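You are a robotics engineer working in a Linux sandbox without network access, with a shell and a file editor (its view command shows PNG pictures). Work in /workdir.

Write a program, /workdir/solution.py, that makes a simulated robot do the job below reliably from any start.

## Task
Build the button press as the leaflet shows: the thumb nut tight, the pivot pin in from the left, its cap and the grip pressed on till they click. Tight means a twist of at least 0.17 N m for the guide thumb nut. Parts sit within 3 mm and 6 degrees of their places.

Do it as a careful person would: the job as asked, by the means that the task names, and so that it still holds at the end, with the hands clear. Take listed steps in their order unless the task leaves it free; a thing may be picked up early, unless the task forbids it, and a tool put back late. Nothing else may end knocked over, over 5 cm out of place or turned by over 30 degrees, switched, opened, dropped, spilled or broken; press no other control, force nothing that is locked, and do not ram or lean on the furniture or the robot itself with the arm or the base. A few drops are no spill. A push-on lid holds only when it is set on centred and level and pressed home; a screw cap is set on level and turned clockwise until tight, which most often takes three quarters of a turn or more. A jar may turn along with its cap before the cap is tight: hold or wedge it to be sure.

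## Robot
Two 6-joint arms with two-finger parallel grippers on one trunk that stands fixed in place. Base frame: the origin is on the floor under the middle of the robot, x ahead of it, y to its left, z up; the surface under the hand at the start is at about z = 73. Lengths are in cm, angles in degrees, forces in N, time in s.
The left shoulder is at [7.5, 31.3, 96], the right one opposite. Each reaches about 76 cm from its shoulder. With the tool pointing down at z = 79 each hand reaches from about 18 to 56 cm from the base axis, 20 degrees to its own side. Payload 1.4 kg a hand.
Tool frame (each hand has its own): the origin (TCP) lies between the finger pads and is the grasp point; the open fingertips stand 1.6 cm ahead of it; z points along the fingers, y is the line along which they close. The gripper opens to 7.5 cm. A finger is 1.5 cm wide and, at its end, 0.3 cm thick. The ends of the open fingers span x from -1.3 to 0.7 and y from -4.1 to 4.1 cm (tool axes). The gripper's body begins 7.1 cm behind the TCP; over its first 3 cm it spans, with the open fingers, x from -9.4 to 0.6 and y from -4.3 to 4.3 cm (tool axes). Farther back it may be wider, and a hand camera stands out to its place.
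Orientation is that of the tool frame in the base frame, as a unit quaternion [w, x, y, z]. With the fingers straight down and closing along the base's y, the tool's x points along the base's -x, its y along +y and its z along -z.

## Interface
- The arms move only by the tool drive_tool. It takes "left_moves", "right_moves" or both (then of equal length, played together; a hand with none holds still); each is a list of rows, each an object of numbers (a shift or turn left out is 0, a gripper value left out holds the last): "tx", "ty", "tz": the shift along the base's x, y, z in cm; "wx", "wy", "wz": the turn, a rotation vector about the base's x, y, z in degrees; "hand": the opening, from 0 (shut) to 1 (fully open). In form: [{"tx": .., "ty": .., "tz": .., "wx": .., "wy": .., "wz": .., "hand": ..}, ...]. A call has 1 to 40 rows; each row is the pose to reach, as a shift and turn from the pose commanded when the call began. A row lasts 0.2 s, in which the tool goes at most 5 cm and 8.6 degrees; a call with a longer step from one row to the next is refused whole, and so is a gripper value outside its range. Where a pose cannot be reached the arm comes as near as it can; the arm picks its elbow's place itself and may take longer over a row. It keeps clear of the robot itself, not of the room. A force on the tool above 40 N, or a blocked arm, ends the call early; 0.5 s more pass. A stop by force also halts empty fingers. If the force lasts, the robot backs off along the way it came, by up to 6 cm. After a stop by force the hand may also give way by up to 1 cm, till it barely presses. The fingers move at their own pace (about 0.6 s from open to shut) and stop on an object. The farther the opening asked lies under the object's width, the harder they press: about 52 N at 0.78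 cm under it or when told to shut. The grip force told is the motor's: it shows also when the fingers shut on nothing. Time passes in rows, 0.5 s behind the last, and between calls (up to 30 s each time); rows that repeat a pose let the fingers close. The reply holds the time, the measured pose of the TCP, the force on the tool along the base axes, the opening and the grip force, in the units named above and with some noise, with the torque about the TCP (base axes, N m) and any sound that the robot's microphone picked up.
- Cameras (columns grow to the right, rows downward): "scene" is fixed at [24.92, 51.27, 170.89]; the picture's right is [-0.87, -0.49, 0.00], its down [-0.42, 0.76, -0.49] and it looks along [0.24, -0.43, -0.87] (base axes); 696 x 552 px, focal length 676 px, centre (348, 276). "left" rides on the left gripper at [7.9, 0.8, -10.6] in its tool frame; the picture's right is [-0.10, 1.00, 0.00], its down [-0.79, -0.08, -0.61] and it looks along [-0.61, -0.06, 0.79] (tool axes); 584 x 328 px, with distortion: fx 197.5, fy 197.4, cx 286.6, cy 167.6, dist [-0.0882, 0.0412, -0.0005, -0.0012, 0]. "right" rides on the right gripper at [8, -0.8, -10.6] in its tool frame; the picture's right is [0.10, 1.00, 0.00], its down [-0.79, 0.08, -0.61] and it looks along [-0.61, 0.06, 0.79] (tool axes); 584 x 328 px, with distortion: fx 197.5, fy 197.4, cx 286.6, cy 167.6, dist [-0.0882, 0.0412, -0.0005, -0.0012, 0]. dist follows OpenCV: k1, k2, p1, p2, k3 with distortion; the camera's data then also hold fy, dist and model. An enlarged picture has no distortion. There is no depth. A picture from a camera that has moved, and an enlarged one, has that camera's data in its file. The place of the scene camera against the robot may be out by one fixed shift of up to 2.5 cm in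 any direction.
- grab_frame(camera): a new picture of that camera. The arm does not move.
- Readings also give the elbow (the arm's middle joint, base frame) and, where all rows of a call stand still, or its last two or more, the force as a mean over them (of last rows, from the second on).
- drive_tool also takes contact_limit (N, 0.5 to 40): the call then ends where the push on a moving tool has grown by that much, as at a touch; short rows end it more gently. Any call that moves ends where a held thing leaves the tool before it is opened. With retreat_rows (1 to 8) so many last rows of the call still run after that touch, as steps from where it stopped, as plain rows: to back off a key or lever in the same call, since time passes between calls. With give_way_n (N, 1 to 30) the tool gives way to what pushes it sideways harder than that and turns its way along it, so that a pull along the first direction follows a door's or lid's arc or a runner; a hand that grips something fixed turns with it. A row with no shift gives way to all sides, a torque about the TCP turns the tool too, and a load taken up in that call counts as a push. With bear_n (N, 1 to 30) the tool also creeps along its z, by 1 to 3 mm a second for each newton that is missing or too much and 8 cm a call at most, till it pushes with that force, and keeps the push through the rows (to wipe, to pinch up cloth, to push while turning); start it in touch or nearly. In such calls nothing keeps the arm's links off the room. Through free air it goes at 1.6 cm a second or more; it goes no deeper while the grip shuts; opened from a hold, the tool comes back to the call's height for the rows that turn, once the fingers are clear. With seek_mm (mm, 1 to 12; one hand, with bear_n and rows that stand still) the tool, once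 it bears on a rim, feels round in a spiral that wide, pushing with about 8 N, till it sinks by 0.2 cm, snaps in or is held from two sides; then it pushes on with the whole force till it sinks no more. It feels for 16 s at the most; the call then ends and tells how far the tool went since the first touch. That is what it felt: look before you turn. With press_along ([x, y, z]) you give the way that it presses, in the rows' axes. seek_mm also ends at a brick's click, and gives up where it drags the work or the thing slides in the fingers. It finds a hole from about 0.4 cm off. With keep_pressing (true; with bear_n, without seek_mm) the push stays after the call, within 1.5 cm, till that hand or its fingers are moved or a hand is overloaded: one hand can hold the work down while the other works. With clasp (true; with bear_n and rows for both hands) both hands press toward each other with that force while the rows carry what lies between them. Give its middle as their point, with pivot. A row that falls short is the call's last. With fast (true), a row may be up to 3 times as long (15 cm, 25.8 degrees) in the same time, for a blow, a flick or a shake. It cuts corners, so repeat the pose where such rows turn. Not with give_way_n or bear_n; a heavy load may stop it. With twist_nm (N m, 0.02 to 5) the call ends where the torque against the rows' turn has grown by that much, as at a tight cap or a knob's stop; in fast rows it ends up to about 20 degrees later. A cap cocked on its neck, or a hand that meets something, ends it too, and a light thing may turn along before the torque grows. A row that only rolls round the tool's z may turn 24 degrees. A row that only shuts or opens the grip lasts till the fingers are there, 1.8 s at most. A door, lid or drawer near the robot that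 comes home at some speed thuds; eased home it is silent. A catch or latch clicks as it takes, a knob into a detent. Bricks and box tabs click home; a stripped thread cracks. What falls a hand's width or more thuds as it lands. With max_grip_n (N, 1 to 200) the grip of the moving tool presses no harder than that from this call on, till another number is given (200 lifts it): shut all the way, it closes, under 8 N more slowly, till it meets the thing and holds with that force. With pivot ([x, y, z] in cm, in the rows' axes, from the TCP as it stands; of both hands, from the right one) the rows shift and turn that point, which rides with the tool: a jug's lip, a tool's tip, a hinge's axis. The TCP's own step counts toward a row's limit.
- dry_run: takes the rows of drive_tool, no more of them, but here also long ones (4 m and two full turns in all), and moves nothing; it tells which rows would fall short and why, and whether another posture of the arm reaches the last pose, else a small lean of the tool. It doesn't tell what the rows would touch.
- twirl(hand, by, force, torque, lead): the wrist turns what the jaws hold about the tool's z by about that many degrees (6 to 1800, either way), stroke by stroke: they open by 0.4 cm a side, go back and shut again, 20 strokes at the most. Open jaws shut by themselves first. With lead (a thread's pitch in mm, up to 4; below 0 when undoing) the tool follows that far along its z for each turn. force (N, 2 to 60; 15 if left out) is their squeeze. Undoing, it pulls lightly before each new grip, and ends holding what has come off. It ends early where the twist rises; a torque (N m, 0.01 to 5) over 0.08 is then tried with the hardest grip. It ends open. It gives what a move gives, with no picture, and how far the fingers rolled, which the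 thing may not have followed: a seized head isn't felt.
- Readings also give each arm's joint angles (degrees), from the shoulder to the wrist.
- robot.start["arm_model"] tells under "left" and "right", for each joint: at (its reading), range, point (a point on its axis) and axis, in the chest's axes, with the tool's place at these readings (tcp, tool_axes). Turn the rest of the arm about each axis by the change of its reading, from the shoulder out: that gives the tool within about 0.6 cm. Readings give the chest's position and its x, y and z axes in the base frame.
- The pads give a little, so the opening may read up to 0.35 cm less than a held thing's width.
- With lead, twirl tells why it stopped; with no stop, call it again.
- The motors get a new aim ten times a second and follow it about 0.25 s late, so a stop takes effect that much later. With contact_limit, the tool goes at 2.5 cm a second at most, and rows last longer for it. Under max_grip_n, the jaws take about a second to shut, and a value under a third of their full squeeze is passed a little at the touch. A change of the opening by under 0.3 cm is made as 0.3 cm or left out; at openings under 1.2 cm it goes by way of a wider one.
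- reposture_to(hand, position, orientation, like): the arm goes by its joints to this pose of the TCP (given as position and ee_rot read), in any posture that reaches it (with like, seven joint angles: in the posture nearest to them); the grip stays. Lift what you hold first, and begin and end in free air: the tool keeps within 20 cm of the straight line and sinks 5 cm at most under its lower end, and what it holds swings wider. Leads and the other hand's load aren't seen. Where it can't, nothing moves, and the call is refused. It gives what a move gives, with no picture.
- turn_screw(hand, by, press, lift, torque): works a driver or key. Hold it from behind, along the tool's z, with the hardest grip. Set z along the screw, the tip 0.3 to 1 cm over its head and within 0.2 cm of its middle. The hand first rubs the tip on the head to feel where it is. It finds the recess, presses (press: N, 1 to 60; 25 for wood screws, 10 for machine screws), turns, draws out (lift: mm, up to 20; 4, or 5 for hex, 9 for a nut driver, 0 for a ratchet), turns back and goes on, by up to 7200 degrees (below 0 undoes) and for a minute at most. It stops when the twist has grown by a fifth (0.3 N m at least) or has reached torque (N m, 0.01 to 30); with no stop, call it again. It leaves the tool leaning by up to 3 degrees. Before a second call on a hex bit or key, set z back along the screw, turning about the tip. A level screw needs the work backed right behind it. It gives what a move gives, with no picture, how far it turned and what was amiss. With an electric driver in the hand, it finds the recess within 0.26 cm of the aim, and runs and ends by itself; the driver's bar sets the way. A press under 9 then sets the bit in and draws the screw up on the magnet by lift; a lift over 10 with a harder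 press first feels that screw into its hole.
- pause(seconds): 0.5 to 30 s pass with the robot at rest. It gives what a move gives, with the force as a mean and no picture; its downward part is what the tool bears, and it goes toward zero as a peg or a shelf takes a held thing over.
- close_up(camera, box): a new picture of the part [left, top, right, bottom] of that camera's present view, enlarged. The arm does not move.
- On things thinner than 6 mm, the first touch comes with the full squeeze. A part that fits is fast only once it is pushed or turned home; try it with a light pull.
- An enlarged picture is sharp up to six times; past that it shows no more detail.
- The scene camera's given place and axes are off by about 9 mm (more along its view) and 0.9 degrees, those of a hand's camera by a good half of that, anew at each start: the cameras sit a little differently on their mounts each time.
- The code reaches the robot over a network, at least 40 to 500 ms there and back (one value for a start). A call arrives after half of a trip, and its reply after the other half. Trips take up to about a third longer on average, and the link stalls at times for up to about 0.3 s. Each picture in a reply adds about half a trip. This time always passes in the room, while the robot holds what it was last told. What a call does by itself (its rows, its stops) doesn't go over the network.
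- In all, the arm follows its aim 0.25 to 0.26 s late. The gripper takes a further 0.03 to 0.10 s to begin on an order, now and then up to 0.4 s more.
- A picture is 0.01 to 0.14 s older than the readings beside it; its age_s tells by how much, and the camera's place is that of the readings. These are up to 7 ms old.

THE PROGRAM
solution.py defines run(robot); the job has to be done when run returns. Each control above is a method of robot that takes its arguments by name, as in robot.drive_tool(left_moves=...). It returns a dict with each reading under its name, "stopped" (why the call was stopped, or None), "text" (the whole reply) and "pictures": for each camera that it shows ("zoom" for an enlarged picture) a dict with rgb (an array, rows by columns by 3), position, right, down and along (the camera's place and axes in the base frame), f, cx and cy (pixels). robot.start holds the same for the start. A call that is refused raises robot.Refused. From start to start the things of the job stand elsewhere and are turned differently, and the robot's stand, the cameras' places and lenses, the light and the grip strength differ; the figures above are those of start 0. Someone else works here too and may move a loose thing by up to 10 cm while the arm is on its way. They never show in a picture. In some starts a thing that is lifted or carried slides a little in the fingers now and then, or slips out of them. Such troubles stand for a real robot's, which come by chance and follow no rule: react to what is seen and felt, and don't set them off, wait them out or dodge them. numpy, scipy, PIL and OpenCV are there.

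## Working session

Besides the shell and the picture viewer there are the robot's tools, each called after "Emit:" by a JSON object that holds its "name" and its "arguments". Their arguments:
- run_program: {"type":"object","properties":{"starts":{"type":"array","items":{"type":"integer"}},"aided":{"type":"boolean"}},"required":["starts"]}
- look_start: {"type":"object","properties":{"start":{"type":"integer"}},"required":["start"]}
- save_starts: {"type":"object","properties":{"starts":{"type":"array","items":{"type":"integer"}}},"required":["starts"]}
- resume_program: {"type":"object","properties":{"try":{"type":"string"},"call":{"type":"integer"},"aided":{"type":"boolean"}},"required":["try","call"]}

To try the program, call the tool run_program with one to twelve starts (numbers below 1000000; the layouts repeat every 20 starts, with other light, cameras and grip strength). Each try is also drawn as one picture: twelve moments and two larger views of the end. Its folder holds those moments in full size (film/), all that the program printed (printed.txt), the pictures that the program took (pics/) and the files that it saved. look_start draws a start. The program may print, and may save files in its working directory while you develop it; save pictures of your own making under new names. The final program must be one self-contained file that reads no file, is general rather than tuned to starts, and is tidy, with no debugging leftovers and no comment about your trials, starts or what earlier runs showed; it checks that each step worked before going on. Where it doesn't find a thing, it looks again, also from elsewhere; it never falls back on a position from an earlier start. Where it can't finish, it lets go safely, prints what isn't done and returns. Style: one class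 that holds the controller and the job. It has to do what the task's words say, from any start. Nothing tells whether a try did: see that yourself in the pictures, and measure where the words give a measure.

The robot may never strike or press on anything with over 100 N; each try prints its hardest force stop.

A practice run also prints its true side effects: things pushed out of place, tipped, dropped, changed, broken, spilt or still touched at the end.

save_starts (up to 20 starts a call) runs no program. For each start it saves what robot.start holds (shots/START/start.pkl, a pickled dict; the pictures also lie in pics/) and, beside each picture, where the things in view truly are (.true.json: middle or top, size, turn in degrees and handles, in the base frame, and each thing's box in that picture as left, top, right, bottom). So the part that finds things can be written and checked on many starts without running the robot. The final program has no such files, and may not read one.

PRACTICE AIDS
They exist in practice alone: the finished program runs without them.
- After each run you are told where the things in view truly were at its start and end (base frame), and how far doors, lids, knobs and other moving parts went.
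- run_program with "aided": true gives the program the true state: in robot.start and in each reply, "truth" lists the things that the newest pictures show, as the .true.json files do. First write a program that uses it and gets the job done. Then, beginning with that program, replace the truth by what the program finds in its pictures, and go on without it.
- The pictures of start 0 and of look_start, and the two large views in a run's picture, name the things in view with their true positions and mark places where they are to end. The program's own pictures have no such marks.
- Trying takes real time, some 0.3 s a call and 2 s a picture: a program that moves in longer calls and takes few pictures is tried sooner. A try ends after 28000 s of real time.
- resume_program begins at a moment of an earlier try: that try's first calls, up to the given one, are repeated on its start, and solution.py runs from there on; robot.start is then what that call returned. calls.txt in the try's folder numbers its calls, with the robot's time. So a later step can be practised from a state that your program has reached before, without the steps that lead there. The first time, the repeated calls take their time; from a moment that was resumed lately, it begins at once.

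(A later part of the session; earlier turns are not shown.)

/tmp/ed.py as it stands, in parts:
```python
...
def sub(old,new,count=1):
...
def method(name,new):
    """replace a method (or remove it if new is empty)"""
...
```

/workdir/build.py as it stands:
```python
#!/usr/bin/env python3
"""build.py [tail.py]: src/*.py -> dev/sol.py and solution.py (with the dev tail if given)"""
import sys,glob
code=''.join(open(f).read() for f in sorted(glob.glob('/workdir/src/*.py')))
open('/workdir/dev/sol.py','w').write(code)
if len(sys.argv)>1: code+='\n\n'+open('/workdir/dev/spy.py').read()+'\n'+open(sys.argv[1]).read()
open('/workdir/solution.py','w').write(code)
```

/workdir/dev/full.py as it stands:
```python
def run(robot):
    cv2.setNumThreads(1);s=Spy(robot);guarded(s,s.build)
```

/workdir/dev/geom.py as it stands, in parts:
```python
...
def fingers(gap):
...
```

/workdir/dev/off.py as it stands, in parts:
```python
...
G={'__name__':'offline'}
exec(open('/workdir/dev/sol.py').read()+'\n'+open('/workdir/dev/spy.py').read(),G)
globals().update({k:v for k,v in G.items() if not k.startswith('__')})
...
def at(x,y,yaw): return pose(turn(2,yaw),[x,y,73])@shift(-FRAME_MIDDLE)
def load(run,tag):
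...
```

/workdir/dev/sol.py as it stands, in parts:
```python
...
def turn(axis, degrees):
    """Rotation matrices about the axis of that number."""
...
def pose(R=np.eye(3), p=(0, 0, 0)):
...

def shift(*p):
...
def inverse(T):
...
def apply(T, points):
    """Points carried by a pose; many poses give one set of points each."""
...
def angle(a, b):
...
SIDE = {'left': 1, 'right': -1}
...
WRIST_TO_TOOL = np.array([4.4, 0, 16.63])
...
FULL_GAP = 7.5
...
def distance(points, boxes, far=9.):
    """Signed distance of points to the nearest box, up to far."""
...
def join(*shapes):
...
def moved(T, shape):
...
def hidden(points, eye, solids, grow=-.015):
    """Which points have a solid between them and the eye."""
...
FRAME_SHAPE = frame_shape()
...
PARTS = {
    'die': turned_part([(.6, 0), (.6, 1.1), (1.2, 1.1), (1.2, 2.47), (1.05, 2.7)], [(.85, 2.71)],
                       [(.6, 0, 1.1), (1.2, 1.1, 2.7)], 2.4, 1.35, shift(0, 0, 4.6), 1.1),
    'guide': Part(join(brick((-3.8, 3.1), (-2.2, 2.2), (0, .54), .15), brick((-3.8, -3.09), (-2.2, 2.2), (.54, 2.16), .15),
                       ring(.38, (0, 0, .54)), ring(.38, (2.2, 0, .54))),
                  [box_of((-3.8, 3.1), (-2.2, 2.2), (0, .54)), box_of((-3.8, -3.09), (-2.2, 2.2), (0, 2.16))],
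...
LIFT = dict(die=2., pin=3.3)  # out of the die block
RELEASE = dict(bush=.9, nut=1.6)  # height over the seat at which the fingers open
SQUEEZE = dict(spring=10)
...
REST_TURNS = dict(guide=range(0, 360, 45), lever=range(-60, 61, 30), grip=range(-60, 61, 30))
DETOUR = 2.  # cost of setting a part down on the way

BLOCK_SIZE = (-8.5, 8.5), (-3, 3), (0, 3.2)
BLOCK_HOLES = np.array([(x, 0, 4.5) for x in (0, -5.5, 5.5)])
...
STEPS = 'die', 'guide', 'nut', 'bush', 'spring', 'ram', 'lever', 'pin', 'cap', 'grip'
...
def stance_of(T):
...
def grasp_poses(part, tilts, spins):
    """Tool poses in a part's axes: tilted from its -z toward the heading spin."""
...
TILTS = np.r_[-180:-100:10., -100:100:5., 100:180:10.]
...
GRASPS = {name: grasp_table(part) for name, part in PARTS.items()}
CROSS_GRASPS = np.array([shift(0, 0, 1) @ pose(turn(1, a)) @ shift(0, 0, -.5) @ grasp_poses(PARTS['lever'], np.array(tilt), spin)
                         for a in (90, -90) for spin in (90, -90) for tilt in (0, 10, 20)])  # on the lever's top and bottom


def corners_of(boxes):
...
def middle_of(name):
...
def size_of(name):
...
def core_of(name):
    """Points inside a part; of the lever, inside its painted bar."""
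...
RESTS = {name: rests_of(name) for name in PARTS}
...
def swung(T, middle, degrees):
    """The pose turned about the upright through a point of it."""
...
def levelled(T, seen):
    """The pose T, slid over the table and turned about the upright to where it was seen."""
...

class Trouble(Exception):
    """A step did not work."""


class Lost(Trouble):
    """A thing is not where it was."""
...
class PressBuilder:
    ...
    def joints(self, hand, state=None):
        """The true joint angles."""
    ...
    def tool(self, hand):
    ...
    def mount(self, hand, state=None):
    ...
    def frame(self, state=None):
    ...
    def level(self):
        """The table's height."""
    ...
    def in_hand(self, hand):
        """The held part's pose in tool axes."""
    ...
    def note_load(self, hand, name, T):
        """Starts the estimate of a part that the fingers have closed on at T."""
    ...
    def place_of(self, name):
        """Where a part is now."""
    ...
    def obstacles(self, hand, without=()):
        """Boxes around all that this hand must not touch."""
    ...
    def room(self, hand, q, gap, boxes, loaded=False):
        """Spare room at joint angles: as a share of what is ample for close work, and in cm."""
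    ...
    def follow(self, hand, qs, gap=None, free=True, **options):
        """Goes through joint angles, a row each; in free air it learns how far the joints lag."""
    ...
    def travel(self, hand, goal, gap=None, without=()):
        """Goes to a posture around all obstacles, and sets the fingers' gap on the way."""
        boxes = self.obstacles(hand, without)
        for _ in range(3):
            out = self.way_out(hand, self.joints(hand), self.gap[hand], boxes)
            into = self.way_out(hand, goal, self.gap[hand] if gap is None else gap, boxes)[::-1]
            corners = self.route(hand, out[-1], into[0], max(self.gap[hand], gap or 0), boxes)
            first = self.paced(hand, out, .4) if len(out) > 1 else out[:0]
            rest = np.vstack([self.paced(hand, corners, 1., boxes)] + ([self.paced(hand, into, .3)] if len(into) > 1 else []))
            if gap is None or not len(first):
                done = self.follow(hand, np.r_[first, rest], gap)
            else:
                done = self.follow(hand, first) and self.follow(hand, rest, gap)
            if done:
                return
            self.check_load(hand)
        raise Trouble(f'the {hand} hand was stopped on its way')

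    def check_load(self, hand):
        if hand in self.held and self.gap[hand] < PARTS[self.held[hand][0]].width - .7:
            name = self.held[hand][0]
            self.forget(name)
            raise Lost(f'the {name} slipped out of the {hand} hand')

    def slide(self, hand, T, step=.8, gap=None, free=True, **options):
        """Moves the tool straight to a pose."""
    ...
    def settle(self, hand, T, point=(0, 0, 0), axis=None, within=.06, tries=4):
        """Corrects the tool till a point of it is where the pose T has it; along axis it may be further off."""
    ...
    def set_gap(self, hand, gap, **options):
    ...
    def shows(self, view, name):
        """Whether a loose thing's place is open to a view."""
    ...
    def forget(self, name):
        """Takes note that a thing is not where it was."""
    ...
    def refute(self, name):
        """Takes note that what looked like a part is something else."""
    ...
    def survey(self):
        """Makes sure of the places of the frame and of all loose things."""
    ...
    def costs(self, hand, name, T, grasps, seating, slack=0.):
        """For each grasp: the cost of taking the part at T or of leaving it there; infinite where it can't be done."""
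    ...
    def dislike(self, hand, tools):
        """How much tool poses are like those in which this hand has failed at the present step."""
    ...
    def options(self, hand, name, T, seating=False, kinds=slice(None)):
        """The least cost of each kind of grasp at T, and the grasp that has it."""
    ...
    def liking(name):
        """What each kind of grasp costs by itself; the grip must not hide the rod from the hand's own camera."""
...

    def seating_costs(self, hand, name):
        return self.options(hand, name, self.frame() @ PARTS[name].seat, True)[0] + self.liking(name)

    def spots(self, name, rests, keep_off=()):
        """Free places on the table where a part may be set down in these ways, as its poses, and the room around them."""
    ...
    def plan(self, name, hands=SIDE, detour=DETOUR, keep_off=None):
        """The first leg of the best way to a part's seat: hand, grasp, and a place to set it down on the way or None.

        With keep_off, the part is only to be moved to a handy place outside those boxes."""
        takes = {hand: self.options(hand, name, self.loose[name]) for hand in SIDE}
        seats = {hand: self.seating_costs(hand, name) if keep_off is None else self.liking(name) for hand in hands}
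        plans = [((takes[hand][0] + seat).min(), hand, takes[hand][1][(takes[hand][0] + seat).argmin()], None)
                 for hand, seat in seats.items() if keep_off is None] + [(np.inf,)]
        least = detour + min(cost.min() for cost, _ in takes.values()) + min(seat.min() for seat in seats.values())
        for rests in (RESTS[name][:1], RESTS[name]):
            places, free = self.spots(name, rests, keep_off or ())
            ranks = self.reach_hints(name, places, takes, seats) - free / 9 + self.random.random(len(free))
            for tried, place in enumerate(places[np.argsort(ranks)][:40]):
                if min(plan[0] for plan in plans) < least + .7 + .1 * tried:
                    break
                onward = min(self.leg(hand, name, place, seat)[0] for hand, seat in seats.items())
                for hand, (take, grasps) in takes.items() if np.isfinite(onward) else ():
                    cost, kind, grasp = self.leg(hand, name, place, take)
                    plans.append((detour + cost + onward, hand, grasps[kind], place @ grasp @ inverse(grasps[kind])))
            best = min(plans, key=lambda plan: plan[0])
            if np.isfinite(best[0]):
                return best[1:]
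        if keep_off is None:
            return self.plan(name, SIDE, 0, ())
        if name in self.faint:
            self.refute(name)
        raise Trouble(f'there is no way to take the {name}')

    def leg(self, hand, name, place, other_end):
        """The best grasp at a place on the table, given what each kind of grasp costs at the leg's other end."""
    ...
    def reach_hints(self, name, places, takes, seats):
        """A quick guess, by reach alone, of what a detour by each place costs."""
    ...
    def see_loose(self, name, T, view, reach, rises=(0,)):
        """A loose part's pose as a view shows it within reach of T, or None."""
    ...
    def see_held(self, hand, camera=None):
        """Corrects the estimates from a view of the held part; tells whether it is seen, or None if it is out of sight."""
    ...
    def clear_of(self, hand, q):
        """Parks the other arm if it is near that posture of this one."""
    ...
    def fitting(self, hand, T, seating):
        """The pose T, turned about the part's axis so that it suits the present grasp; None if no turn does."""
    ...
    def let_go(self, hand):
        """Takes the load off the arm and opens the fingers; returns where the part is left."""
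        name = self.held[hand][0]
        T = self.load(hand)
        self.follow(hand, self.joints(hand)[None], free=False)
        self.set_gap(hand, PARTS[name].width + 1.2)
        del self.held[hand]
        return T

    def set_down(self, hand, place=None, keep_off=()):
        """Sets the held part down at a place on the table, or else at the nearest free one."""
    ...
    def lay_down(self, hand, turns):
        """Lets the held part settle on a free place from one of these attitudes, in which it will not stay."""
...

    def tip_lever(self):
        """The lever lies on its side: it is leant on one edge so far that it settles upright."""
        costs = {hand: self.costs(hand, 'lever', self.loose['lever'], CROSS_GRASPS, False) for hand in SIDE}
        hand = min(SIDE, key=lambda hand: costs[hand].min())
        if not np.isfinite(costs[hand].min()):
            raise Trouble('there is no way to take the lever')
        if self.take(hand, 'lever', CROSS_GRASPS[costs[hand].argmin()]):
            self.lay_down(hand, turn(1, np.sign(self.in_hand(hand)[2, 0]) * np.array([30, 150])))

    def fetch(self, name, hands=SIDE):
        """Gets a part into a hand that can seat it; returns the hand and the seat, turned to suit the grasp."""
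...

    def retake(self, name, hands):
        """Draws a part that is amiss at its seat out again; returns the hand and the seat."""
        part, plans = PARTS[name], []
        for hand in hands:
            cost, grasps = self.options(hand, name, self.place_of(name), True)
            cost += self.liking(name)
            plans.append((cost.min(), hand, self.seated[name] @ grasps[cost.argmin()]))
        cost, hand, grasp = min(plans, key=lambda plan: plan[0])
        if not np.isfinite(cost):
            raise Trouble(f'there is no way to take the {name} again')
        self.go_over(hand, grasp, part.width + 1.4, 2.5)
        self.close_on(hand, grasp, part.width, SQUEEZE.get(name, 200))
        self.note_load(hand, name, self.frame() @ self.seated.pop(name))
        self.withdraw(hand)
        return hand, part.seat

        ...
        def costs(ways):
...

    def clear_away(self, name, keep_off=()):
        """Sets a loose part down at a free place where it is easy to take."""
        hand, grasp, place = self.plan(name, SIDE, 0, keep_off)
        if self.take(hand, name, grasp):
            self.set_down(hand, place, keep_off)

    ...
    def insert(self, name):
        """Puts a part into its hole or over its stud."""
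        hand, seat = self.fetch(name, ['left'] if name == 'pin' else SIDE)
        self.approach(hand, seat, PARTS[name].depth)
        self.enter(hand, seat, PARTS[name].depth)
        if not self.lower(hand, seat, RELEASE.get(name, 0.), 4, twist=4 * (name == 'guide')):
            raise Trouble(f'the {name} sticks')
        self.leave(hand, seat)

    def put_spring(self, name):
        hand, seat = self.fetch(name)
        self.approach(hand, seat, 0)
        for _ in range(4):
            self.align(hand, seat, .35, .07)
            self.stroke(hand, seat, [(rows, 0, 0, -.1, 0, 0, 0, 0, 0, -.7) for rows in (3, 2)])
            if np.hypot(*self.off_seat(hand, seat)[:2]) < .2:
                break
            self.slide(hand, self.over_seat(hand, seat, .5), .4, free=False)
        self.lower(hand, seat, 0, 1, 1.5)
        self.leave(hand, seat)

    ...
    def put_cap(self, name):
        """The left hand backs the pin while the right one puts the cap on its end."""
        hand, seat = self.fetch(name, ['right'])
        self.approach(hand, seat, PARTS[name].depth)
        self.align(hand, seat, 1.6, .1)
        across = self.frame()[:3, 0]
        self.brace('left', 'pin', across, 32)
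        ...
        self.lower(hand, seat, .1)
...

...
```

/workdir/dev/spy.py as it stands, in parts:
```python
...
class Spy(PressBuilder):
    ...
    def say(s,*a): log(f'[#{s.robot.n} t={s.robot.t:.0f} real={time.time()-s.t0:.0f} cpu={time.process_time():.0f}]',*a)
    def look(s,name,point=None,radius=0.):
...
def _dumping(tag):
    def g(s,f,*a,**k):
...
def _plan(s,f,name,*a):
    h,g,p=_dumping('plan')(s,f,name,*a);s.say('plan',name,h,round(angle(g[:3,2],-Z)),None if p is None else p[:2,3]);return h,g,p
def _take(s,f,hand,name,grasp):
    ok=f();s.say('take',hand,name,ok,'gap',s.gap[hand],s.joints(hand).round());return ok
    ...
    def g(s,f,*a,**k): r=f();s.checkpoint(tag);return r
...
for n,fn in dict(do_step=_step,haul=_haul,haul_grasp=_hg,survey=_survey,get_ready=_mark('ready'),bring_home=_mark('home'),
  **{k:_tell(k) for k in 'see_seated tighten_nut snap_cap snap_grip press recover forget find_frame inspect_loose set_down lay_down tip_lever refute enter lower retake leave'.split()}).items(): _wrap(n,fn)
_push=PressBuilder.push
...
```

View /tmp/a.png

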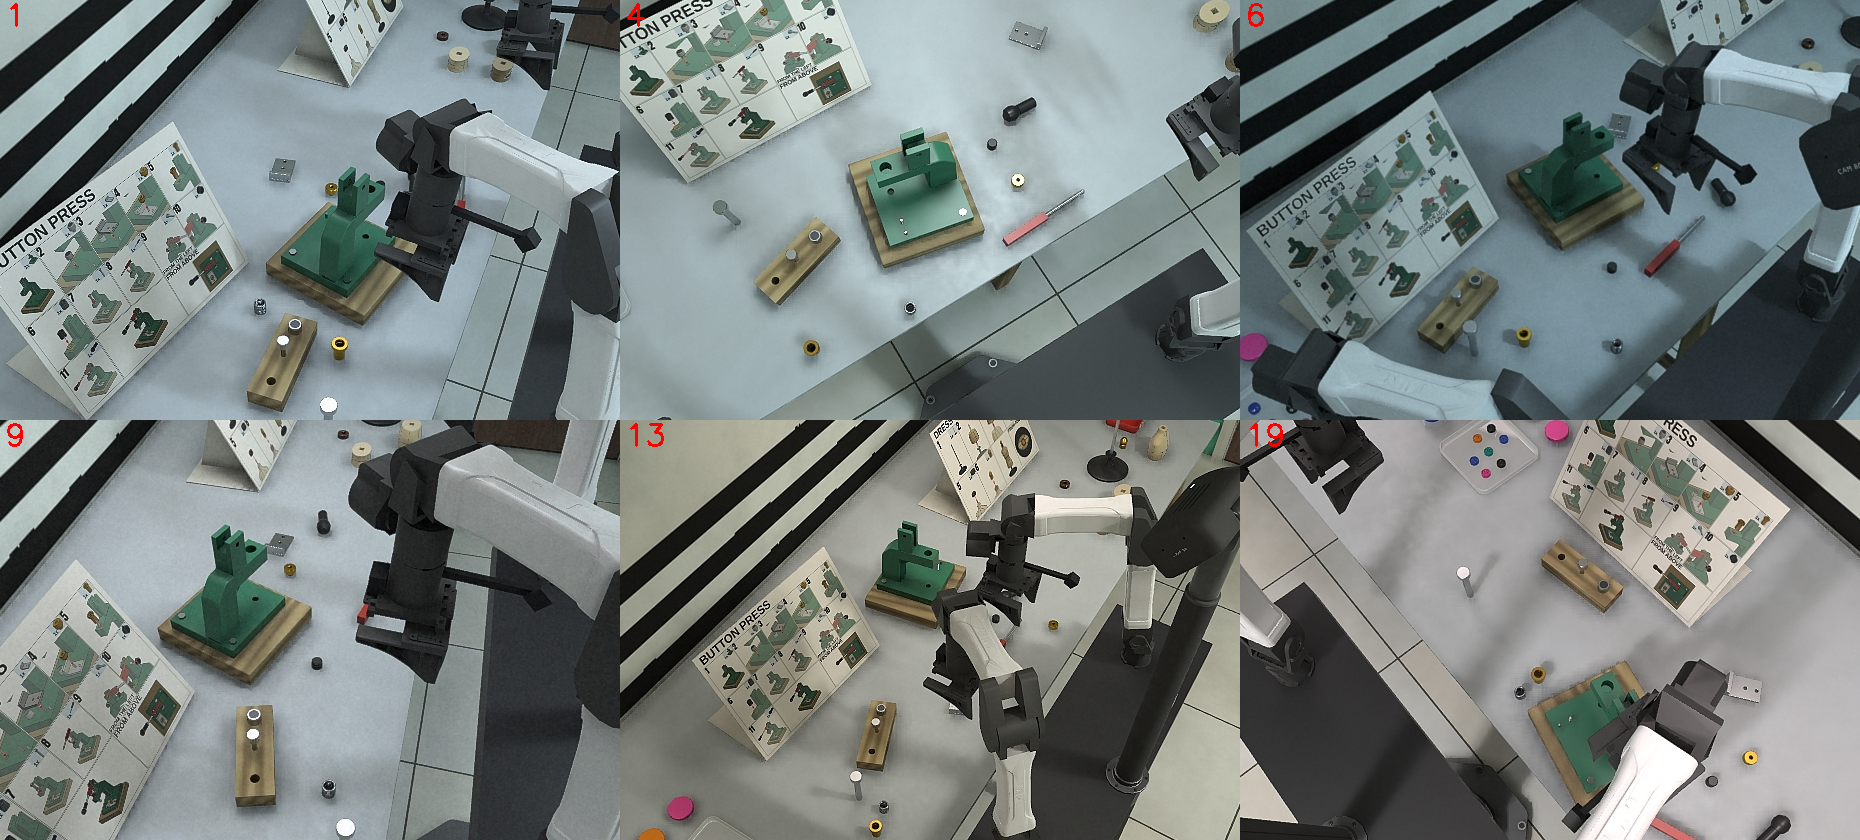

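```bash
cd /workdir; cp -r src /tmp/src_045; cat > /tmp/e1.py <<'E'
import sys;sys.path.insert(0,'/workdir/dev')
from ed import *
sub('''CROSS_GRASPS = np.array([shift(0, 0, 1) @ pose(turn(1, a)) @ shift(0, 0, -.5) @ grasp_poses(PARTS['lever'], np.array(tilt), spin)
                         for a in (90, -90) for spin in (90, -90) for tilt in (0, 10, 20)])  # on the lever's top and bottom
''','''
# Makeshift grasps at right angles to the usual ones: on the guide's fence, the lever's top and bottom, a short part's ends.
CROSS_GRASPS = {name: pose(turn(2, np.arange(0, 360, 10))) @ shift(0, 0, PARTS[name].height / 2)
                @ pose(turn(0, [[90], [-90]])) @ shift(0, 0, -1.1) for name in ('die', 'nut', 'bush', 'spring', 'cap')}
CROSS_GRASPS['guide'] = np.array([[grasp_poses(PARTS['guide']._replace(hold=(-3.45, y, .75)), np.array(tilt), spin)]
                                  for tilt in range(0, 101, 10) for spin in (90, -90) for y in (0, -1.3 * np.sign(spin))])
CROSS_GRASPS['lever'] = np.array([[shift(0, 0, 1) @ pose(turn(1, a)) @ shift(0, 0, -.5)
                                   @ grasp_poses(PARTS['lever'], np.array(tilt), spin)]
                                  for a in (90, -90) for spin in (90, -90) for tilt in (0, 10, 20, 30)])


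def width_of(name, grasp):
    """What the fingers close on in a grasp."""
    if name == 'guide' and abs(grasp[0, 1]) > .7:
        return .71
    return PARTS[name].height if abs(grasp[2, 1]) > .7 else PARTS[name].width


def askew(name, T, skew):
    """Where a part at T comes to lie if the fingers close on it so many degrees askew."""
    return swung(T, np.array(PARTS[name].hold) + .7 * Z, skew)


def opening(width, skew=0):
    """The gap with which the fingers come to a part."""
    return min(width + 2 + abs(skew) / 12, FULL_GAP)
''')
sub('''DETOUR = 2.  # cost of setting a part down on the way
''','''DETOUR = 2.  # cost of setting a part down on the way
SEATED_BY = dict(guide=['right'], pin=['left'], cap=['right'])  # at home, only this hand gets to the seat
''')
sub('''class Trouble(Exception):''','''# One leg of a part's way: it is taken, maybe askew, and then seated or set down at a place.
Leg = namedtuple('Leg', 'cost hand grasp skew place')


class Trouble(Exception):''')
method('costs','''    def costs(self, hand, name, T, grasps, seating, slack=0., skew=0):
        """For each grasp: the cost of taking the part at T or of leaving it there; infinite where it can't be done."""
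        part, width = PARTS[name], width_of(name, grasps.reshape(-1, 4, 4)[0])
        if seating:
            rises = [T @ shift(0, 0, RELEASE.get(name, 0.)), T @ shift(0, 0, part.depth + .5)]
        else:
            rises = shift(np.outer([0, LIFT.get(name, 1.5)], Z)) @ askew(name, T, skew)
        tools = np.array([rises[0] @ grasps, rises[1] @ grasps, rises[0] @ grasps @ shift(0, 0, -2 if seating else -4)])
        q, spare = self.reach(hand, tools)
        spare = spare.min(0) + 3 * slack
        cost = np.where(spare > (3 if seating else 5), 2 * np.clip(1 - spare / 16, 0, 1) ** 2 + np.abs(q[0, ..., 4]) / 300, np.inf)
        if not seating and not slack:
            roll = np.abs(tools[0, ..., 2, 1])
            cost += np.where(roll < .17, 20 * np.maximum(roll - .09, 0), np.inf)
        boxes, wide = self.obstacles(hand, [name, 'arm']), width + 1 if seating else opening(width, skew)
        for stage, gap in enumerate((wide, width, wide)):
            left = np.isfinite(cost)
            if left.any():
                share = self.room(hand, q[stage][left], gap, boxes)[0]
                cost[left] += np.where(share > -slack, 1.5 * (1 - np.minimum(share, 1)) ** 2, np.inf)
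        left = np.isfinite(cost)
        mark = apply(rises[1], .3 * Z) if seating else apply(T, middle_of(name))
        eyes = (tools[1 if seating else 2][left] @ self.mount(hand))[:, :3, 3]
        crossing = SIDE[hand] * (T[1, 3] - apply(tools[0][left], -WRIST_TO_TOOL)[:, 1])
        cost[left] += hidden(eyes, mark, moved(self.frame(), FRAME_SHAPE)['solids']) + seating * np.clip(crossing / 20, 0, 1)
        return cost + self.dislike(hand, tools[0])
''')
method('options','''    def options(self, hand, name, T, grasps, seating=False, skew=0):
        """The least cost of each kind of these grasps at T, and the grasp that has it."""
        cost = self.costs(hand, name, T, grasps, seating, skew=skew)
        best = np.arange(len(grasps)), cost.argmin(1)
        return cost[best], grasps[best]
''')
method('seating_costs','''    def seating_costs(self, hand, name):
        return self.options(hand, name, self.frame() @ PARTS[name].seat, GRASPS[name], True)[0] + self.liking(name)
''')
method('plan','''    def plan(self, name, detour=DETOUR, keep_off=None):
        """The first leg of the best way to a part's seat; with keep_off, only to a handy place outside those boxes."""
        hands = SEATED_BY.get(name, SIDE)
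        seats = {hand: self.seating_costs(hand, name) if keep_off is None else self.liking(name) for hand in hands}
        takes = [(hand, GRASPS[name], 0, *self.options(hand, name, self.loose[name], GRASPS[name])) for hand in SIDE]
        legs = [Leg((cost + seats[hand]).min(), hand, grasps[(cost + seats[hand]).argmin()], 0, None)
                for hand, _, _, cost, grasps in takes if hand in hands and keep_off is None]
        best = min(legs, key=lambda leg: leg.cost, default=Leg(np.inf, *[None] * 4))
        for rests in (RESTS[name][:1], RESTS[name]):
            best = self.best_leg(name, best, detour, takes, seats, self.spots(name, rests, keep_off or ()), 10)
            if np.isfinite(best.cost):
                return best
        takes += self.makeshifts(name)
        axes = GRASPS[name][:, 0, :3, 2]
        seats = {hand: np.minimum(seat, 3 + (seat + angle(axes[:, None], axes) / 25).min(1)) for hand, seat in seats.items()}
        best = self.best_leg(name, best, 0, takes, seats, self.spots(name, RESTS[name], keep_off or ()), None)
        if np.isfinite(best.cost):
            return best
        if name in self.faint:
            self.refute(name)
        raise Trouble(f'there is no way to take the {name}')

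    def makeshifts(self, name):
        """The best ways to take a loose part crosswise or askew, so that it turns between the fingers."""
        takes = []
        for hand, table in product(SIDE, [GRASPS[name]] + ([CROSS_GRASPS[name]] if name in CROSS_GRASPS else [])):
            width = width_of(name, table[0, 0])
            for skew in range(-45, 46, 15):
                if abs(skew) < 55 - 7 * width and (skew or table is not GRASPS[name]):
                    cost, grasps = self.options(hand, name, self.loose[name], table, skew=skew)
                    takes.append((hand, table, skew, cost + .5 + abs(skew) * (1 + width) / 40, grasps))
        return sorted(takes, key=lambda take: take[3].min())[:3]

    def best_leg(self, name, best, detour, takes, seats, spots, count):
        """The best leg so far, or a better one to one of the spots, from which the part can be taken on to its seat.

        A take is a hand, a table of grasps, a skew and its options; count is how many kinds of grasp are weighed."""
        takes = [take for take in takes if np.isfinite(take[3]).any()]
        ends = [(hand, GRASPS[name], seat) for hand, seat in seats.items() if np.isfinite(seat).any()]
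        starts = [(hand, table, cost) for hand, table, _, cost, _ in takes]
        if not starts or not ends:
            return best
        least = detour + sum(min(cost.min() for *_, cost in choices) for choices in (starts, ends))
        if best.cost < least + .7:
            return best
        places, free = (values[::1 + len(values) // 1500 // 2 * 2] for values in spots)
        ranks = sum(np.min([self.reach_hints(places, *choice, count) for choice in choices], 0) for choices in (starts, ends))
        for tried, place in enumerate(places[np.argsort(ranks - free / 9 + self.random.random(len(free)))][:40]):
            if best.cost < least + .7 + .1 * tried:
                break
            onward = min(self.best_grasp(name, place, *end, count)[0] for end in ends)
            for hand, table, skew, take, grasps in takes if np.isfinite(onward) else ():
                cost, kind, grasp = self.best_grasp(name, place, hand, table, take, count)
                if detour + cost + onward < best.cost:
                    best = Leg(detour + cost + onward, hand, grasps[kind], skew, place @ grasp @ inverse(grasps[kind]))
        return best
''')
method('leg','''    def best_grasp(self, name, place, hand, table, other_end, count):
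        """The best grasp at a place on the table, given what each kind of grasp costs at the leg's other end."""
        kinds = np.argsort(other_end)[:np.isfinite(other_end).sum()][:count]
        cost, grasps = self.options(hand, name, place, table[kinds])
        best = (cost + other_end[kinds]).argmin()
        return cost[best] + other_end[kinds[best]], kinds[best], grasps[best]
''')
method('reach_hints','''    def reach_hints(self, places, hand, table, other_end, count):
        """A quick guess, by reach alone, of the cost of the best grasp at each place."""
        hints = np.full(len(places), 99.)
        for kind in np.argsort(other_end)[:np.isfinite(other_end).sum()][:count]:
            grasps = table[kind, ::2]
            closing, pointing = (places[:, 2, :3] @ grasps[:, :3, axis].T for axis in (1, 2))
            i, j = np.nonzero((np.abs(closing) < .2) & (pointing < -.62))
            spare = self.reach(hand, places[i] @ grasps[j])[1]
            np.minimum.at(hints, i, other_end[kind] + np.clip(2 - spare / 10, 0, 9) ** 2)
        return hints
''')
method('take','''    def take(self, hand, name, grasp, skew=0):
        """Takes a loose part; returns False if it is not where it was thought to be."""
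        place, width = self.loose[name], width_of(name, grasp)
        gap = opening(width, skew)
        q = self.reach(hand, askew(name, place, skew) @ grasp @ shift(0, 0, -4))[0]
        self.clear_of(hand, q)
        self.travel(hand, q, gap)
        for back, reach, rises in ((1.8, 2., (0, -.5, .5)), (0, .6, (0,))):
            view = self.look(hand, apply(place, middle_of(name)), 1.5 + back / 2 + size_of(name) / 2)
            seen = self.see_loose(name, place, view, reach, rises)
            if seen is None and back and self.shows(view, name):
                self.forget(name)
                return False
            place = place if seen is None else seen
            self.loose[name] = levelled(self.loose[name], place)
            T = askew(name, place, skew) @ grasp
            if self.reach(hand, T)[1] < -3:
                return False
            self.slide(hand, T @ shift(0, 0, -back), 1.)
            self.settle(hand, T @ shift(0, 0, -back), (0, 0, 1), within=.25 if back else .12, tries=3)
        self.set_gap(hand, 0, max_grip_n=SQUEEZE.get(name, 200))
        if not -.45 < self.gap[hand] - width < .25 + abs(skew) / 15:
            self.set_gap(hand, gap)
            return False
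        del self.loose[name]
        self.note_load(hand, name, askew(name, place, skew * (self.gap[hand] < width + .25)))
        self.slide(hand, shift(0, 0, LIFT.get(name, 1.5) + .5) @ self.tool(hand), .6, free=False)
        self.check_load(hand)
        self.see_held(hand)
        return True
''')
sub('''        self.set_gap(hand, PARTS[name].width + 1.2)
        del self.held[hand]''','''        self.set_gap(hand, self.gap[hand] + 1.35)
        del self.held[hand]''')
sub('''        name = self.held[hand][0]
        T = self.load(hand)
        self.follow(hand, self.joints(hand)[None], free=False)
        self.set_gap(hand, self.gap[hand] + 1.35)''','''        self.check_load(hand)
        T = self.load(hand)
        self.follow(hand, self.joints(hand)[None], free=False)
        self.set_gap(hand, self.gap[hand] + 1.35)''')
method('check_load','''    def check_load(self, hand):
        if hand in self.held:
            name = self.held[hand][0]
            if self.gap[hand] < max(width_of(name, inverse(self.in_hand(hand))) - .7, .2):
                self.forget(name)
                raise Lost(f'the {name} slipped out of the {hand} hand')
''')
method('tip_lever','''    def tip_lever(self):
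        """The lever lies on its side: it is leant on one edge so far that it settles upright."""
        takes = [take for take in self.makeshifts('lever') if np.isfinite(take[3]).any()]
        if not takes:
            raise Trouble('there is no way to take the lever')
        hand, _, skew, cost, grasps = takes[0]
        if self.take(hand, 'lever', grasps[cost.argmin()], skew):
            self.lay_down(hand, turn(1, np.sign(self.in_hand(hand)[2, 0]) * np.array([30, 150])))
''')
method('fetch','''    def fetch(self, name):
        """Gets a part into a hand that can seat it; returns the hand and the seat, turned to suit the grasp."""
        if name in self.seated:
            return self.retake(name)
        detour = DETOUR
        for _ in range(8):
            if name not in self.loose:
                self.survey()
            if name == 'lever' and abs(self.loose[name][2, 0]) > .7:
                self.tip_lever()
                continue
            _, hand, grasp, skew, place = self.plan(name, detour)
            if not self.take(hand, name, grasp, skew):
                self.failed[hand].append(self.tool(hand))
                self.survey()
                continue
            seat = self.fitting(hand, self.frame() @ PARTS[name].seat, True) if place is None else None
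            if seat is not None:
                return hand, inverse(self.frame()) @ seat
            self.set_down(hand, place)
            detour *= 2
        raise Trouble(f'the {name} could not be taken')
''')
sub('def retake(self, name, hands):','def retake(self, name):')
sub('''        for hand in hands:
            cost, grasps = self.options(hand, name, self.place_of(name), True)''','''        for hand in SEATED_BY.get(name, SIDE):
            cost, grasps = self.options(hand, name, self.place_of(name), GRASPS[name], True)''')
sub("self.fetch(name, ['left'] if name == 'pin' else SIDE)","self.fetch(name)")
sub("self.fetch(name, ['right'])","self.fetch(name)")
sub('''        hand, grasp, place = self.plan(name, SIDE, 0, keep_off)
        if self.take(hand, name, grasp):''','''        _, hand, grasp, skew, place = self.plan(name, 0, keep_off)
        if self.take(hand, name, grasp, skew):''')
sub("def clear_away(self, name, keep_off=()):","def clear_away(self, name, keep_off):")
E
python /tmp/e1.py; python - <<'E'
s=open('/workdir/dev/spy.py').read()
s=s.replace("h,g,p=_dumping('plan')(s,f,name,*a);s.say('plan',name,h,round(angle(g[:3,2],-Z)),None if p is None else p[:2,3]);return h,g,p","L=_dumping('plan')(s,f,name,*a);c,h,g,k,p=L;s.say('plan',name,h,round(angle(g[:3,2],-Z)),'w',width_of(name,g),'skew',k,'cost',round(c,1),None if p is None else (p[:2,3],p[2,:3].round(1)));return L")
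s=s.replace("def _take(s,f,hand,name,grasp):","def _take(s,f,hand,name,grasp,*a):")
open('/workdir/dev/spy.py','w').write(s)
E
export OMP_NUM_THREADS=1 OPENBLAS_NUM_THREADS=1; python build.py dev/full.py; cat > /tmp/g2.py <<'E'
import sys;sys.path.insert(0,'/workdir/dev')
from off import *
import os
def chain_(s,name):
    for k in range(5):
        t=time.process_time()
        try: L=s.plan(name)
        except Trouble as e: print('FAIL',e,time.process_time()-t);return
        print('    cpu',round(time.process_time()-t,1))
        if L.place is None: return
        s.loose[name]=L.place
if __name__=='__main__':
  for r in ('045_start61','045_start64','045_start69','045_start79','045_start73','045_start74'):
    for f in sorted(glob.glob(f'/workdir/runs/{r}/cp/fail_plan*'))[:3:2]:
        s=load(r,os.path.basename(f)[:-4]);name=s.args[0]
        if name not in s.loose: print(r,f[-12:],name,'refuted',s.refuted);continue
        print(r,f[-12:],name,s.loose[name][:3,3],s.loose[name][2,:3]);chain_(s,name)
E
python /tmp/g2.py
```

```text
045_start61 plan_201.pkl guide [ 71.53 -30.28  73.02] [0. 0. 1.]
[#201 t=0 real=1 cpu=1] plan guide right 50 w 0.71 skew 0 cost 0.7 (array([ 44.8 , -55.29]), array([0., 0., 1.]))
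    cpu 0.5
[#201 t=0 real=1 cpu=1] plan guide right 25 w 4.4 skew 0 cost 0.2 None
    cpu 0.1
045_start61 plan_223.pkl guide [ 71.52 -30.28  73.02] [0. 0. 1.]
[#223 t=0 real=1 cpu=2] plan guide right 40 w 0.71 skew 0 cost 1.2 (array([ 53.8 , -46.29]), array([ 0., -0.,  1.]))
    cpu 0.5
[#223 t=0 real=1 cpu=2] plan guide right 25 w 4.4 skew 0 cost 0.2 None
    cpu 0.1
045_start64 plan_252.pkl guide [ 72.83 -47.03  72.55] [0. 0. 1.]
[#252 t=0 real=1 cpu=2] plan guide right 50 w 0.71 skew 30 cost 2.1 (array([ 41.98, -36.65]), array([ 0., -0.,  1.]))
    cpu 0.5
[#252 t=0 real=1 cpu=2] plan guide right 25 w 4.4 skew 0 cost 0.2 None
    cpu 0.1
045_start64 plan_270.pkl guide [ 72.82 -47.01  72.55] [0. 0. 1.]
[#270 t=0 real=1 cpu=3] plan guide right 50 w 0.71 skew 30 cost 2.2 (array([ 39.23, -33.74]), array([ 0., -0.,  1.]))
    cpu 0.5
[#270 t=0 real=1 cpu=3] plan guide right 25 w 4.4 skew 0 cost 0.1 None
    cpu 0.1
045_start69 plan_259.pkl guide refuted [('guide', array([68.83, 40.6 , 72.72]))]
045_start69 plan_621.pkl guide refuted [('guide', array([88.38, 10.93, 74.12]))]
045_start79 plan_215.pkl guide [ 68.61 -24.51  72.86] [0. 0. 1.]
[#215 t=0 real=1 cpu=4] plan guide right 40 w 0.71 skew 0 cost 0.8 (array([ 44.78, -58.27]), array([ 0., -0.,  1.]))
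    cpu 0.6
[#215 t=0 real=1 cpu=4] plan guide right 25 w 4.4 skew 0 cost 0.2 None
    cpu 0.1
045_start79 plan_235.pkl guide [ 68.61 -24.51  72.86] [0. 0. 1.]
[#235 t=0 real=1 cpu=4] plan guide right 40 w 0.71 skew 0 cost 0.7 (array([ 41.78, -58.27]), array([ 0., -0.,  1.]))
    cpu 0.6
[#235 t=0 real=1 cpu=4] plan guide right 25 w 4.4 skew 0 cost 0.2 None
    cpu 0.1
045_start73 plan_673.pkl guide refuted [('guide', array([88.31, 17.44, 74.28]))]
045_start73 plan_807.pkl guide refuted [('guide', array([60.39, 38.36, 74.28]))]
045_start74 plan_418.pkl nut refuted [('nut', array([ 48.32, -26.73,  73.45]))]
045_start74 plan_857.pkl nut refuted [('nut', array([ 48.39, -26.74,  73.45]))]
```

```bash
cd /workdir; export OMP_NUM_THREADS=1 OPENBLAS_NUM_THREADS=1; cat > /tmp/g3.py <<'E'
import sys;sys.path.insert(0,'/workdir/dev')
from off import *
import off,os
G['LOG']=open('/dev/null','w')
rng=np.random.default_rng(int(sys.argv[1]));N=int(sys.argv[2]);mode=sys.argv[3]
bases=[load(r,'home') for r in ('045_start66','045_start71','045_start77')]
for name in (sys.argv[4:] or STEPS):
    out=[];t0=time.process_time();bad=[]
    for i in range(N):
        s=bases[i%3];keep=dict(s.loose);s.faint=set()
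        s.seated={n:PARTS[n].seat for n in STEPS[:STEPS.index(name)]}
        for n in s.seated: s.loose.pop(n)
        boxes=s.obstacles('left',[name,'arm'])[1:]
        while 1:
            k=rng.integers(len(RESTS[name]))
            T=shift(rng.uniform(30,62),rng.uniform(-50,35),s.level())@pose(turn(2,rng.uniform(0,360)))@RESTS[name][k]
            d=distance(apply(T,corners_of(PARTS[name].boxes)),boxes).min()
            if distance(apply(T,core_of(name)),boxes).min()>.3 and (-.1<d<.6 if mode=='near' else d>.6): break
        s.loose[name]=T;legs=0
        for legs in range(1,7):
            if name=='lever' and abs(T[2,0])>.7:
                legs='t' if any(np.isfinite(t[3]).any() for t in s.makeshifts(name)) else 'F';break
            try: L=s.plan(name,DETOUR*2**(legs-1))
            except Trouble: legs='F';break
            if L.place is None: break
            s.loose[name]=L.place
        out.append(legs)
        if legs in('F',6): bad.append((int(k),apply(inverse(s.frame()),apply(T,middle_of(name)))[:2].round().tolist(),apply(T,middle_of(name))[:2].round().tolist()))
        s.loose=keep
    print(name,''.join(map(str,out)),'cpu',round((time.process_time()-t0)/N,1),bad[:4],flush=True)
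E
python /tmp/g3.py 0 24 free > /tmp/o1 2>&1 & python /tmp/g3.py 1 24 near > /tmp/o2 2>&1; wait; cat /tmp/o1 /tmp/o2; python - <<'E'
import sys;sys.path.insert(0,'/workdir/dev')
from off import *
for n in STEPS: print(n,[tuple(r[2,:3].round(2).tolist()) for r in RESTS[n]])
E
```

```text
Still running in the background as job /tmp/bash_jobs.1000/dfda266b5008 (pid 13492).
```

```bash
cat /tmp/o1 /tmp/o2; top -b -n1 | head -12
```

```text
die 122212221221212212211212 cpu 0.8 []
guide F2FF3221F2F6F66FFF22FF2F cpu 2.1 [(4, [31.0, -1.0], [42.0, -43.0]), (2, [-42.0, 5.0], [46.0, 33.0]), (5, [23.0, -3.0], [40.0, -34.0]), (1, [-2.0, -11.0], [32.0, -8.0])]
nut 222211111122122F21121F1F cpu 1.2 [(1, [-22.0, 19.0], [61.0, 11.0]), (0, [-18.0, 19.0], [61.0, 7.0]), (2, [9.0, 16.0], [60.0, -17.0])]
bush FF111F111F11F1F2111F1F1F cpu 1.3 [(1, [-38.0, 17.0], [58.0, 26.0]), (2, [-26.0, 8.0], [50.0, 17.0]), (2, [-38.0, 17.0], [58.0, 30.0]), (2, [-47.0, 4.0], [46.0, 35.0])]
spring 11111111111111111111111F cpu 0.2 [(1, [6.0, 18.0], [62.0, -15.0])]
ram 111211121111211222211111 cpu 0.6 []
lever t11F1tt1t2tt1ttttt211222 cpu 0.1 [(0, [-35.0, 17.0], [59.0, 23.0])]
pin 6616211F2121626166111616 cpu 16.6 [(1, [17.0, 3.0], [46.0, -29.0]), (1, [-32.0, 2.0], [44.0, 22.0]), (1, [-36.0, -4.0], [38.0, 24.0]), (0, [15.0, 15.0], [60.0, -23.0])]
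cap 222121121222112111122221 cpu 1.2 []
die F13222F22F12F22222121222 cpu 1.3 [(2, [-7.0, -11.0], [31.0, -5.0]), (0, [-25.0, 19.0], [61.0, 14.0]), (2, [3.0, 16.0], [59.0, -14.0]), (2, [-26.0, 17.0], [59.0, 14.0])]
guide FFFFF1F1FFFFFFFFFFF2FFF6 cpu 1.3 [(5, [-4.0, 17.0], [59.0, -8.0]), (1, [-38.0, 11.0], [52.0, 29.0]), (4, [10.0, -10.0], [33.0, -20.0]), (4, [-40.0, 18.0], [59.0, 29.0])]
nut 212F13122F22212311F1122F cpu 1.9 [(3, [-28.0, 19.0], [60.0, 16.0]), (1, [37.0, -9.0], [34.0, -49.0]), (2, [-32.0, 15.0], [57.0, 20.0]), (1, [30.0, 9.0], [53.0, -39.0])]
bush 122F1F22FF1FF111FF22F11F cpu 2.9 [(2, [13.0, 15.0], [58.0, -25.0]), (2, [35.0, 6.0], [51.0, -44.0]), (2, [-5.0, -8.0], [35.0, -4.0]), (1, [-6.0, 17.0], [59.0, -6.0])]
spring F221222F1F11F12221111111 cpu 0.3 [(0, [-30.0, 16.0], [58.0, 18.0]), (1, [-6.0, 17.0], [60.0, -2.0]), (1, [-26.0, 7.0], [49.0, 14.0]), (1, [-10.0, 15.0], [57.0, -1.0])]
ram 21222211FF13221111112222 cpu 1.3 [(1, [-14.0, 16.0], [58.0, 6.0]), (1, [-25.0, 8.0], [49.0, 13.0])]
lever ttt2tFFt1Ft1tt1tF1F21ttt cpu 0.1 [(0, [16.0, 3.0], [47.0, -25.0]), (1, [-15.0, 20.0], [62.0, 3.0]), (1, [-11.0, 18.0], [60.0, -0.0]), (0, [-25.0, 11.0], [53.0, 16.0])]
top - 05:00:48 up  7:56,  0 users,  load average: 2.00, 1.79, 1.33
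Tasks: 83 total, 3 running, 80 sleep, 0 d-sleep, 0 stopped, 0 zombie
%Cpu(s):100.0 us,  0.0 sy,  0.0 ni,  0.0 id,  0.0 wa,  0.0 hi,  0.0 si,  0.0 st 
MiB Mem :   3984.7 total,   3324.6 free,    557.2 used,    374.9 buff/cache     
MiB Swap:      0.0 total,      0.0 free,      0.0 used.   3427.5 avail Mem 

  PID USER      PR  NI    VIRT    RES    SHR S  %CPU  %MEM     TIME+ COMMAND
13495 agent     20   0  428488 123964  47156 R  98.8   3.0   9:41.33 python3.13
13496 agent     20   0  428488 124036  47216 R  98.8   3.0   9:38.42 python3.13
 7240 root      20   0       0      0      0 I   4.9   0.0   1:01.13 kdamond.0
    1 root      10 -10   68048  15076  10128 S   0.0   0.4   2:29.70 process_a+
    2 root      20   0       0      0      0 S   0.0   0.0   0:00.00 kthreadd
```

```bash
cd /workdir; kill -- -$(cat /tmp/bash_jobs.1000/dfda266b5008/pid); export OMP_NUM_THREADS=1 OPENBLAS_NUM_THREADS=1; cat > /tmp/g4.py <<'E'
import sys;sys.path.insert(0,'/workdir/dev')
from off import *
for n in STEPS: print(n,[tuple(r[2,:3].round(2).tolist()) for r in RESTS[n]])
s=load('045_start66','home')
print(stance_of(s.frame()),[(b.pose[:2,3]-b.half[:2]).round().tolist() for b in s.fixtures])
tl=np.repeat(TILTS,2);sp=np.tile([0,180],len(TILTS))
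c=s.seating_costs('right','guide');print('seat',[(int(a),int(b)) for a,b in zip(tl[np.isfinite(c)],sp[np.isfinite(c)])])
for k,rest in enumerate(RESTS['guide']):
  for yaw in (0,90,180):
    T=shift(42,-42,s.level())@pose(turn(2,yaw))@rest
    c=s.options('right','guide',T,GRASPS['guide'])[0];d=s.options('right','guide',T,CROSS_GRASPS['guide'])[0]
    print(k,yaw,[(int(a),int(b)) for a,b in zip(tl[np.isfinite(c)],sp[np.isfinite(c)])][::2],np.flatnonzero(np.isfinite(d)))
for r in ('045_start66','045_start71','045_start77'):
  s=load(r,'lever');c=s.seating_costs('left','pin');print(r,'pin seat',TILTS[np.isfinite(c)])
for k,rest in enumerate(RESTS['pin']):
  for yaw in (0,45,90,135,180):
    T=shift(38,20,s.level())@pose(turn(2,yaw))@rest
    c=s.options('left','pin',T,GRASPS['pin'])[0];print(k,yaw,TILTS[np.isfinite(c)])
E
python /tmp/g4.py
```

```text
die [(0.0, 0.0, 1.0), (0.0, 1.0, 0.0), (0.0, 0.0, -1.0)]
guide [(0.0, 0.0, 1.0), (0.0, 1.0, 0.0), (0.0, 0.0, -1.0), (0.0, -1.0, -0.0), (-0.26, 0.0, -0.97), (1.0, 0.0, -0.0)]
nut [(0.0, 0.0, 1.0), (0.0, 0.77, 0.64), (0.0, 1.0, 0.0), (0.0, 0.0, -1.0)]
bush [(0.0, 0.0, 1.0), (0.0, 0.99, 0.14), (0.0, 0.0, -1.0)]
spring [(0.0, 0.0, 1.0), (0.0, 1.0, 0.0)]
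ram [(0.0, 0.0, 1.0), (0.0, 1.0, 0.07), (0.0, 0.0, -1.0)]
lever [(0.0, 0.0, 1.0), (-1.0, 0.0, 0.0)]
pin [(0.0, 0.99, 0.12), (0.0, 0.0, -1.0)]
cap [(0.0, 0.0, 1.0), (0.0, 1.0, 0.0), (0.0, 0.0, -1.0)]
grip [(0.0, 1.0, 0.09), (0.0, 0.0, -1.0), (0.0, 0.0, 1.0)]
[ 46.59 -13.53 -88.6 ] [[86.0, -26.0], [77.0, -20.0], [65.0, -14.0], [65.0, -8.0], [65.0, -2.0], [65.0, 4.0], [63.0, 10.0], [62.0, 16.0], [62.0, 22.0], [62.0, 28.0], [62.0, 34.0], [57.0, 40.0], [57.0, 46.0], [60.0, 52.0]]
seat [(-45, 0), (-40, 0), (-35, 0), (-30, 0), (-25, 0), (-20, 0), (-15, 0), (-10, 0), (-5, 0), (50, 180), (55, 180), (60, 180), (65, 180), (70, 180)]
0 0 [(-20, 0), (-10, 0), (0, 0), (10, 0), (20, 0), (30, 0)] [ 0  1  2  3  4  6  7 10 11 14 15 18 19]
0 90 [(-40, 0), (-30, 0), (-20, 0), (-10, 0), (0, 0), (5, 180), (15, 180), (25, 180), (35, 180), (45, 180)] [ 2  3  6  7 10 11 14 15 18 19 22 23]
0 180 [(-10, 180), (0, 180), (10, 180), (20, 180), (30, 180), (40, 180), (50, 180)] [ 0  1  2  3  4  5  6  7  8  9 12 13 16 17]
1 0 [] [27 30 31 34 35 38 39 42 43]
1 90 [] [34 35 38 39 42 43]
1 180 [] [19 22 23 26 27 30 31 34 35 38 39 42 43]
2 0 [(-180, 180), (-160, 180), (-140, 180), (170, 180)] []
2 90 [(-180, 180), (-160, 0), (-140, 0), (140, 180), (160, 180)] []
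2 180 [(-180, 0), (-160, 0), (-140, 0), (170, 0)] []
3 0 [] [17 20 21 24 25 28 29 32 33 36 37 40 41]
3 90 [] []
3 180 [] [24 25 28 29 32 33 36 37 40 41]
4 0 [(-180, 0), (-160, 0), (160, 0)] []
4 90 [(-180, 0), (-170, 180), (-150, 180), (-130, 180), (140, 0), (160, 0)] []
4 180 [(-180, 180), (-160, 180), (-140, 180), (-120, 180)] []
5 0 [] []
5 90 [] []
5 180 [] []
045_start66 pin seat [-50. -45. -40. -35. -30. -25. -20. -15. -10.  -5.   0.   5.  10.  15.  20.  25.  30.  35.  40.  45.  50.  55.  60.  65.  70.  75.  80.  85.]
045_start71 pin seat [-50. -45. -40. -35. -30. -25. -20. -15. -10.  -5.   0.   5.  10.  15.  20.  25.  30.  35.  40.  45.  50.  55.  60.  65.  70.  75.  80.]
045_start77 pin seat [-50. -45. -40. -35. -30. -25. -20. -15. -10.  -5.   0.   5.  10.  15.  20.  25.  30.  35.  40.  45.  50.  55.  60.  65.  70.  75.  80.  85.]
0 0 [-120. -110. -100.  -95.  -90.  -85.  -80.  -75.   45.   50.   55.   60.   65.   70.   75.   80.   85.   90.   95.  100.  110.  120.  130.]
0 45 [ 65.  70.  75.  80.  85.  90.  95. 100. 110. 120. 130.]
0 90 [ 65.  70.  75.  80.  85.  90.  95. 100. 110. 120. 130.]
0 135 [-120. -110. -100.  -95.  -90.   45.   50.   55.   60.   65.   70.   75.   80.   85.   90.   95.  100.  110.  120.  130.]
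0 180 [-120. -110. -100.  -95.  -90.  -85.  -80.  -75.  -70.  -65.  -60.  -55.  -50.  -45.  -40.  -35.   40.   45.   50.   55.   60.   65.   70.   75.   80.   85.   90.   95.
  100.]
1 0 [-180. -170. -160. -150. -140.  140.  150.  160.  170.]
1 45 [-180. -170. -160. -150. -140.  140.  150.  160.  170.]
1 90 [-180. -170. -160. -150. -140.  140.  150.  160.  170.]
1 135 [-180. -170. -160. -150. -140.  140.  150.  160.  170.]
1 180 [-180. -170. -160. -150. -140.  140.  150.  160.  170.]
```

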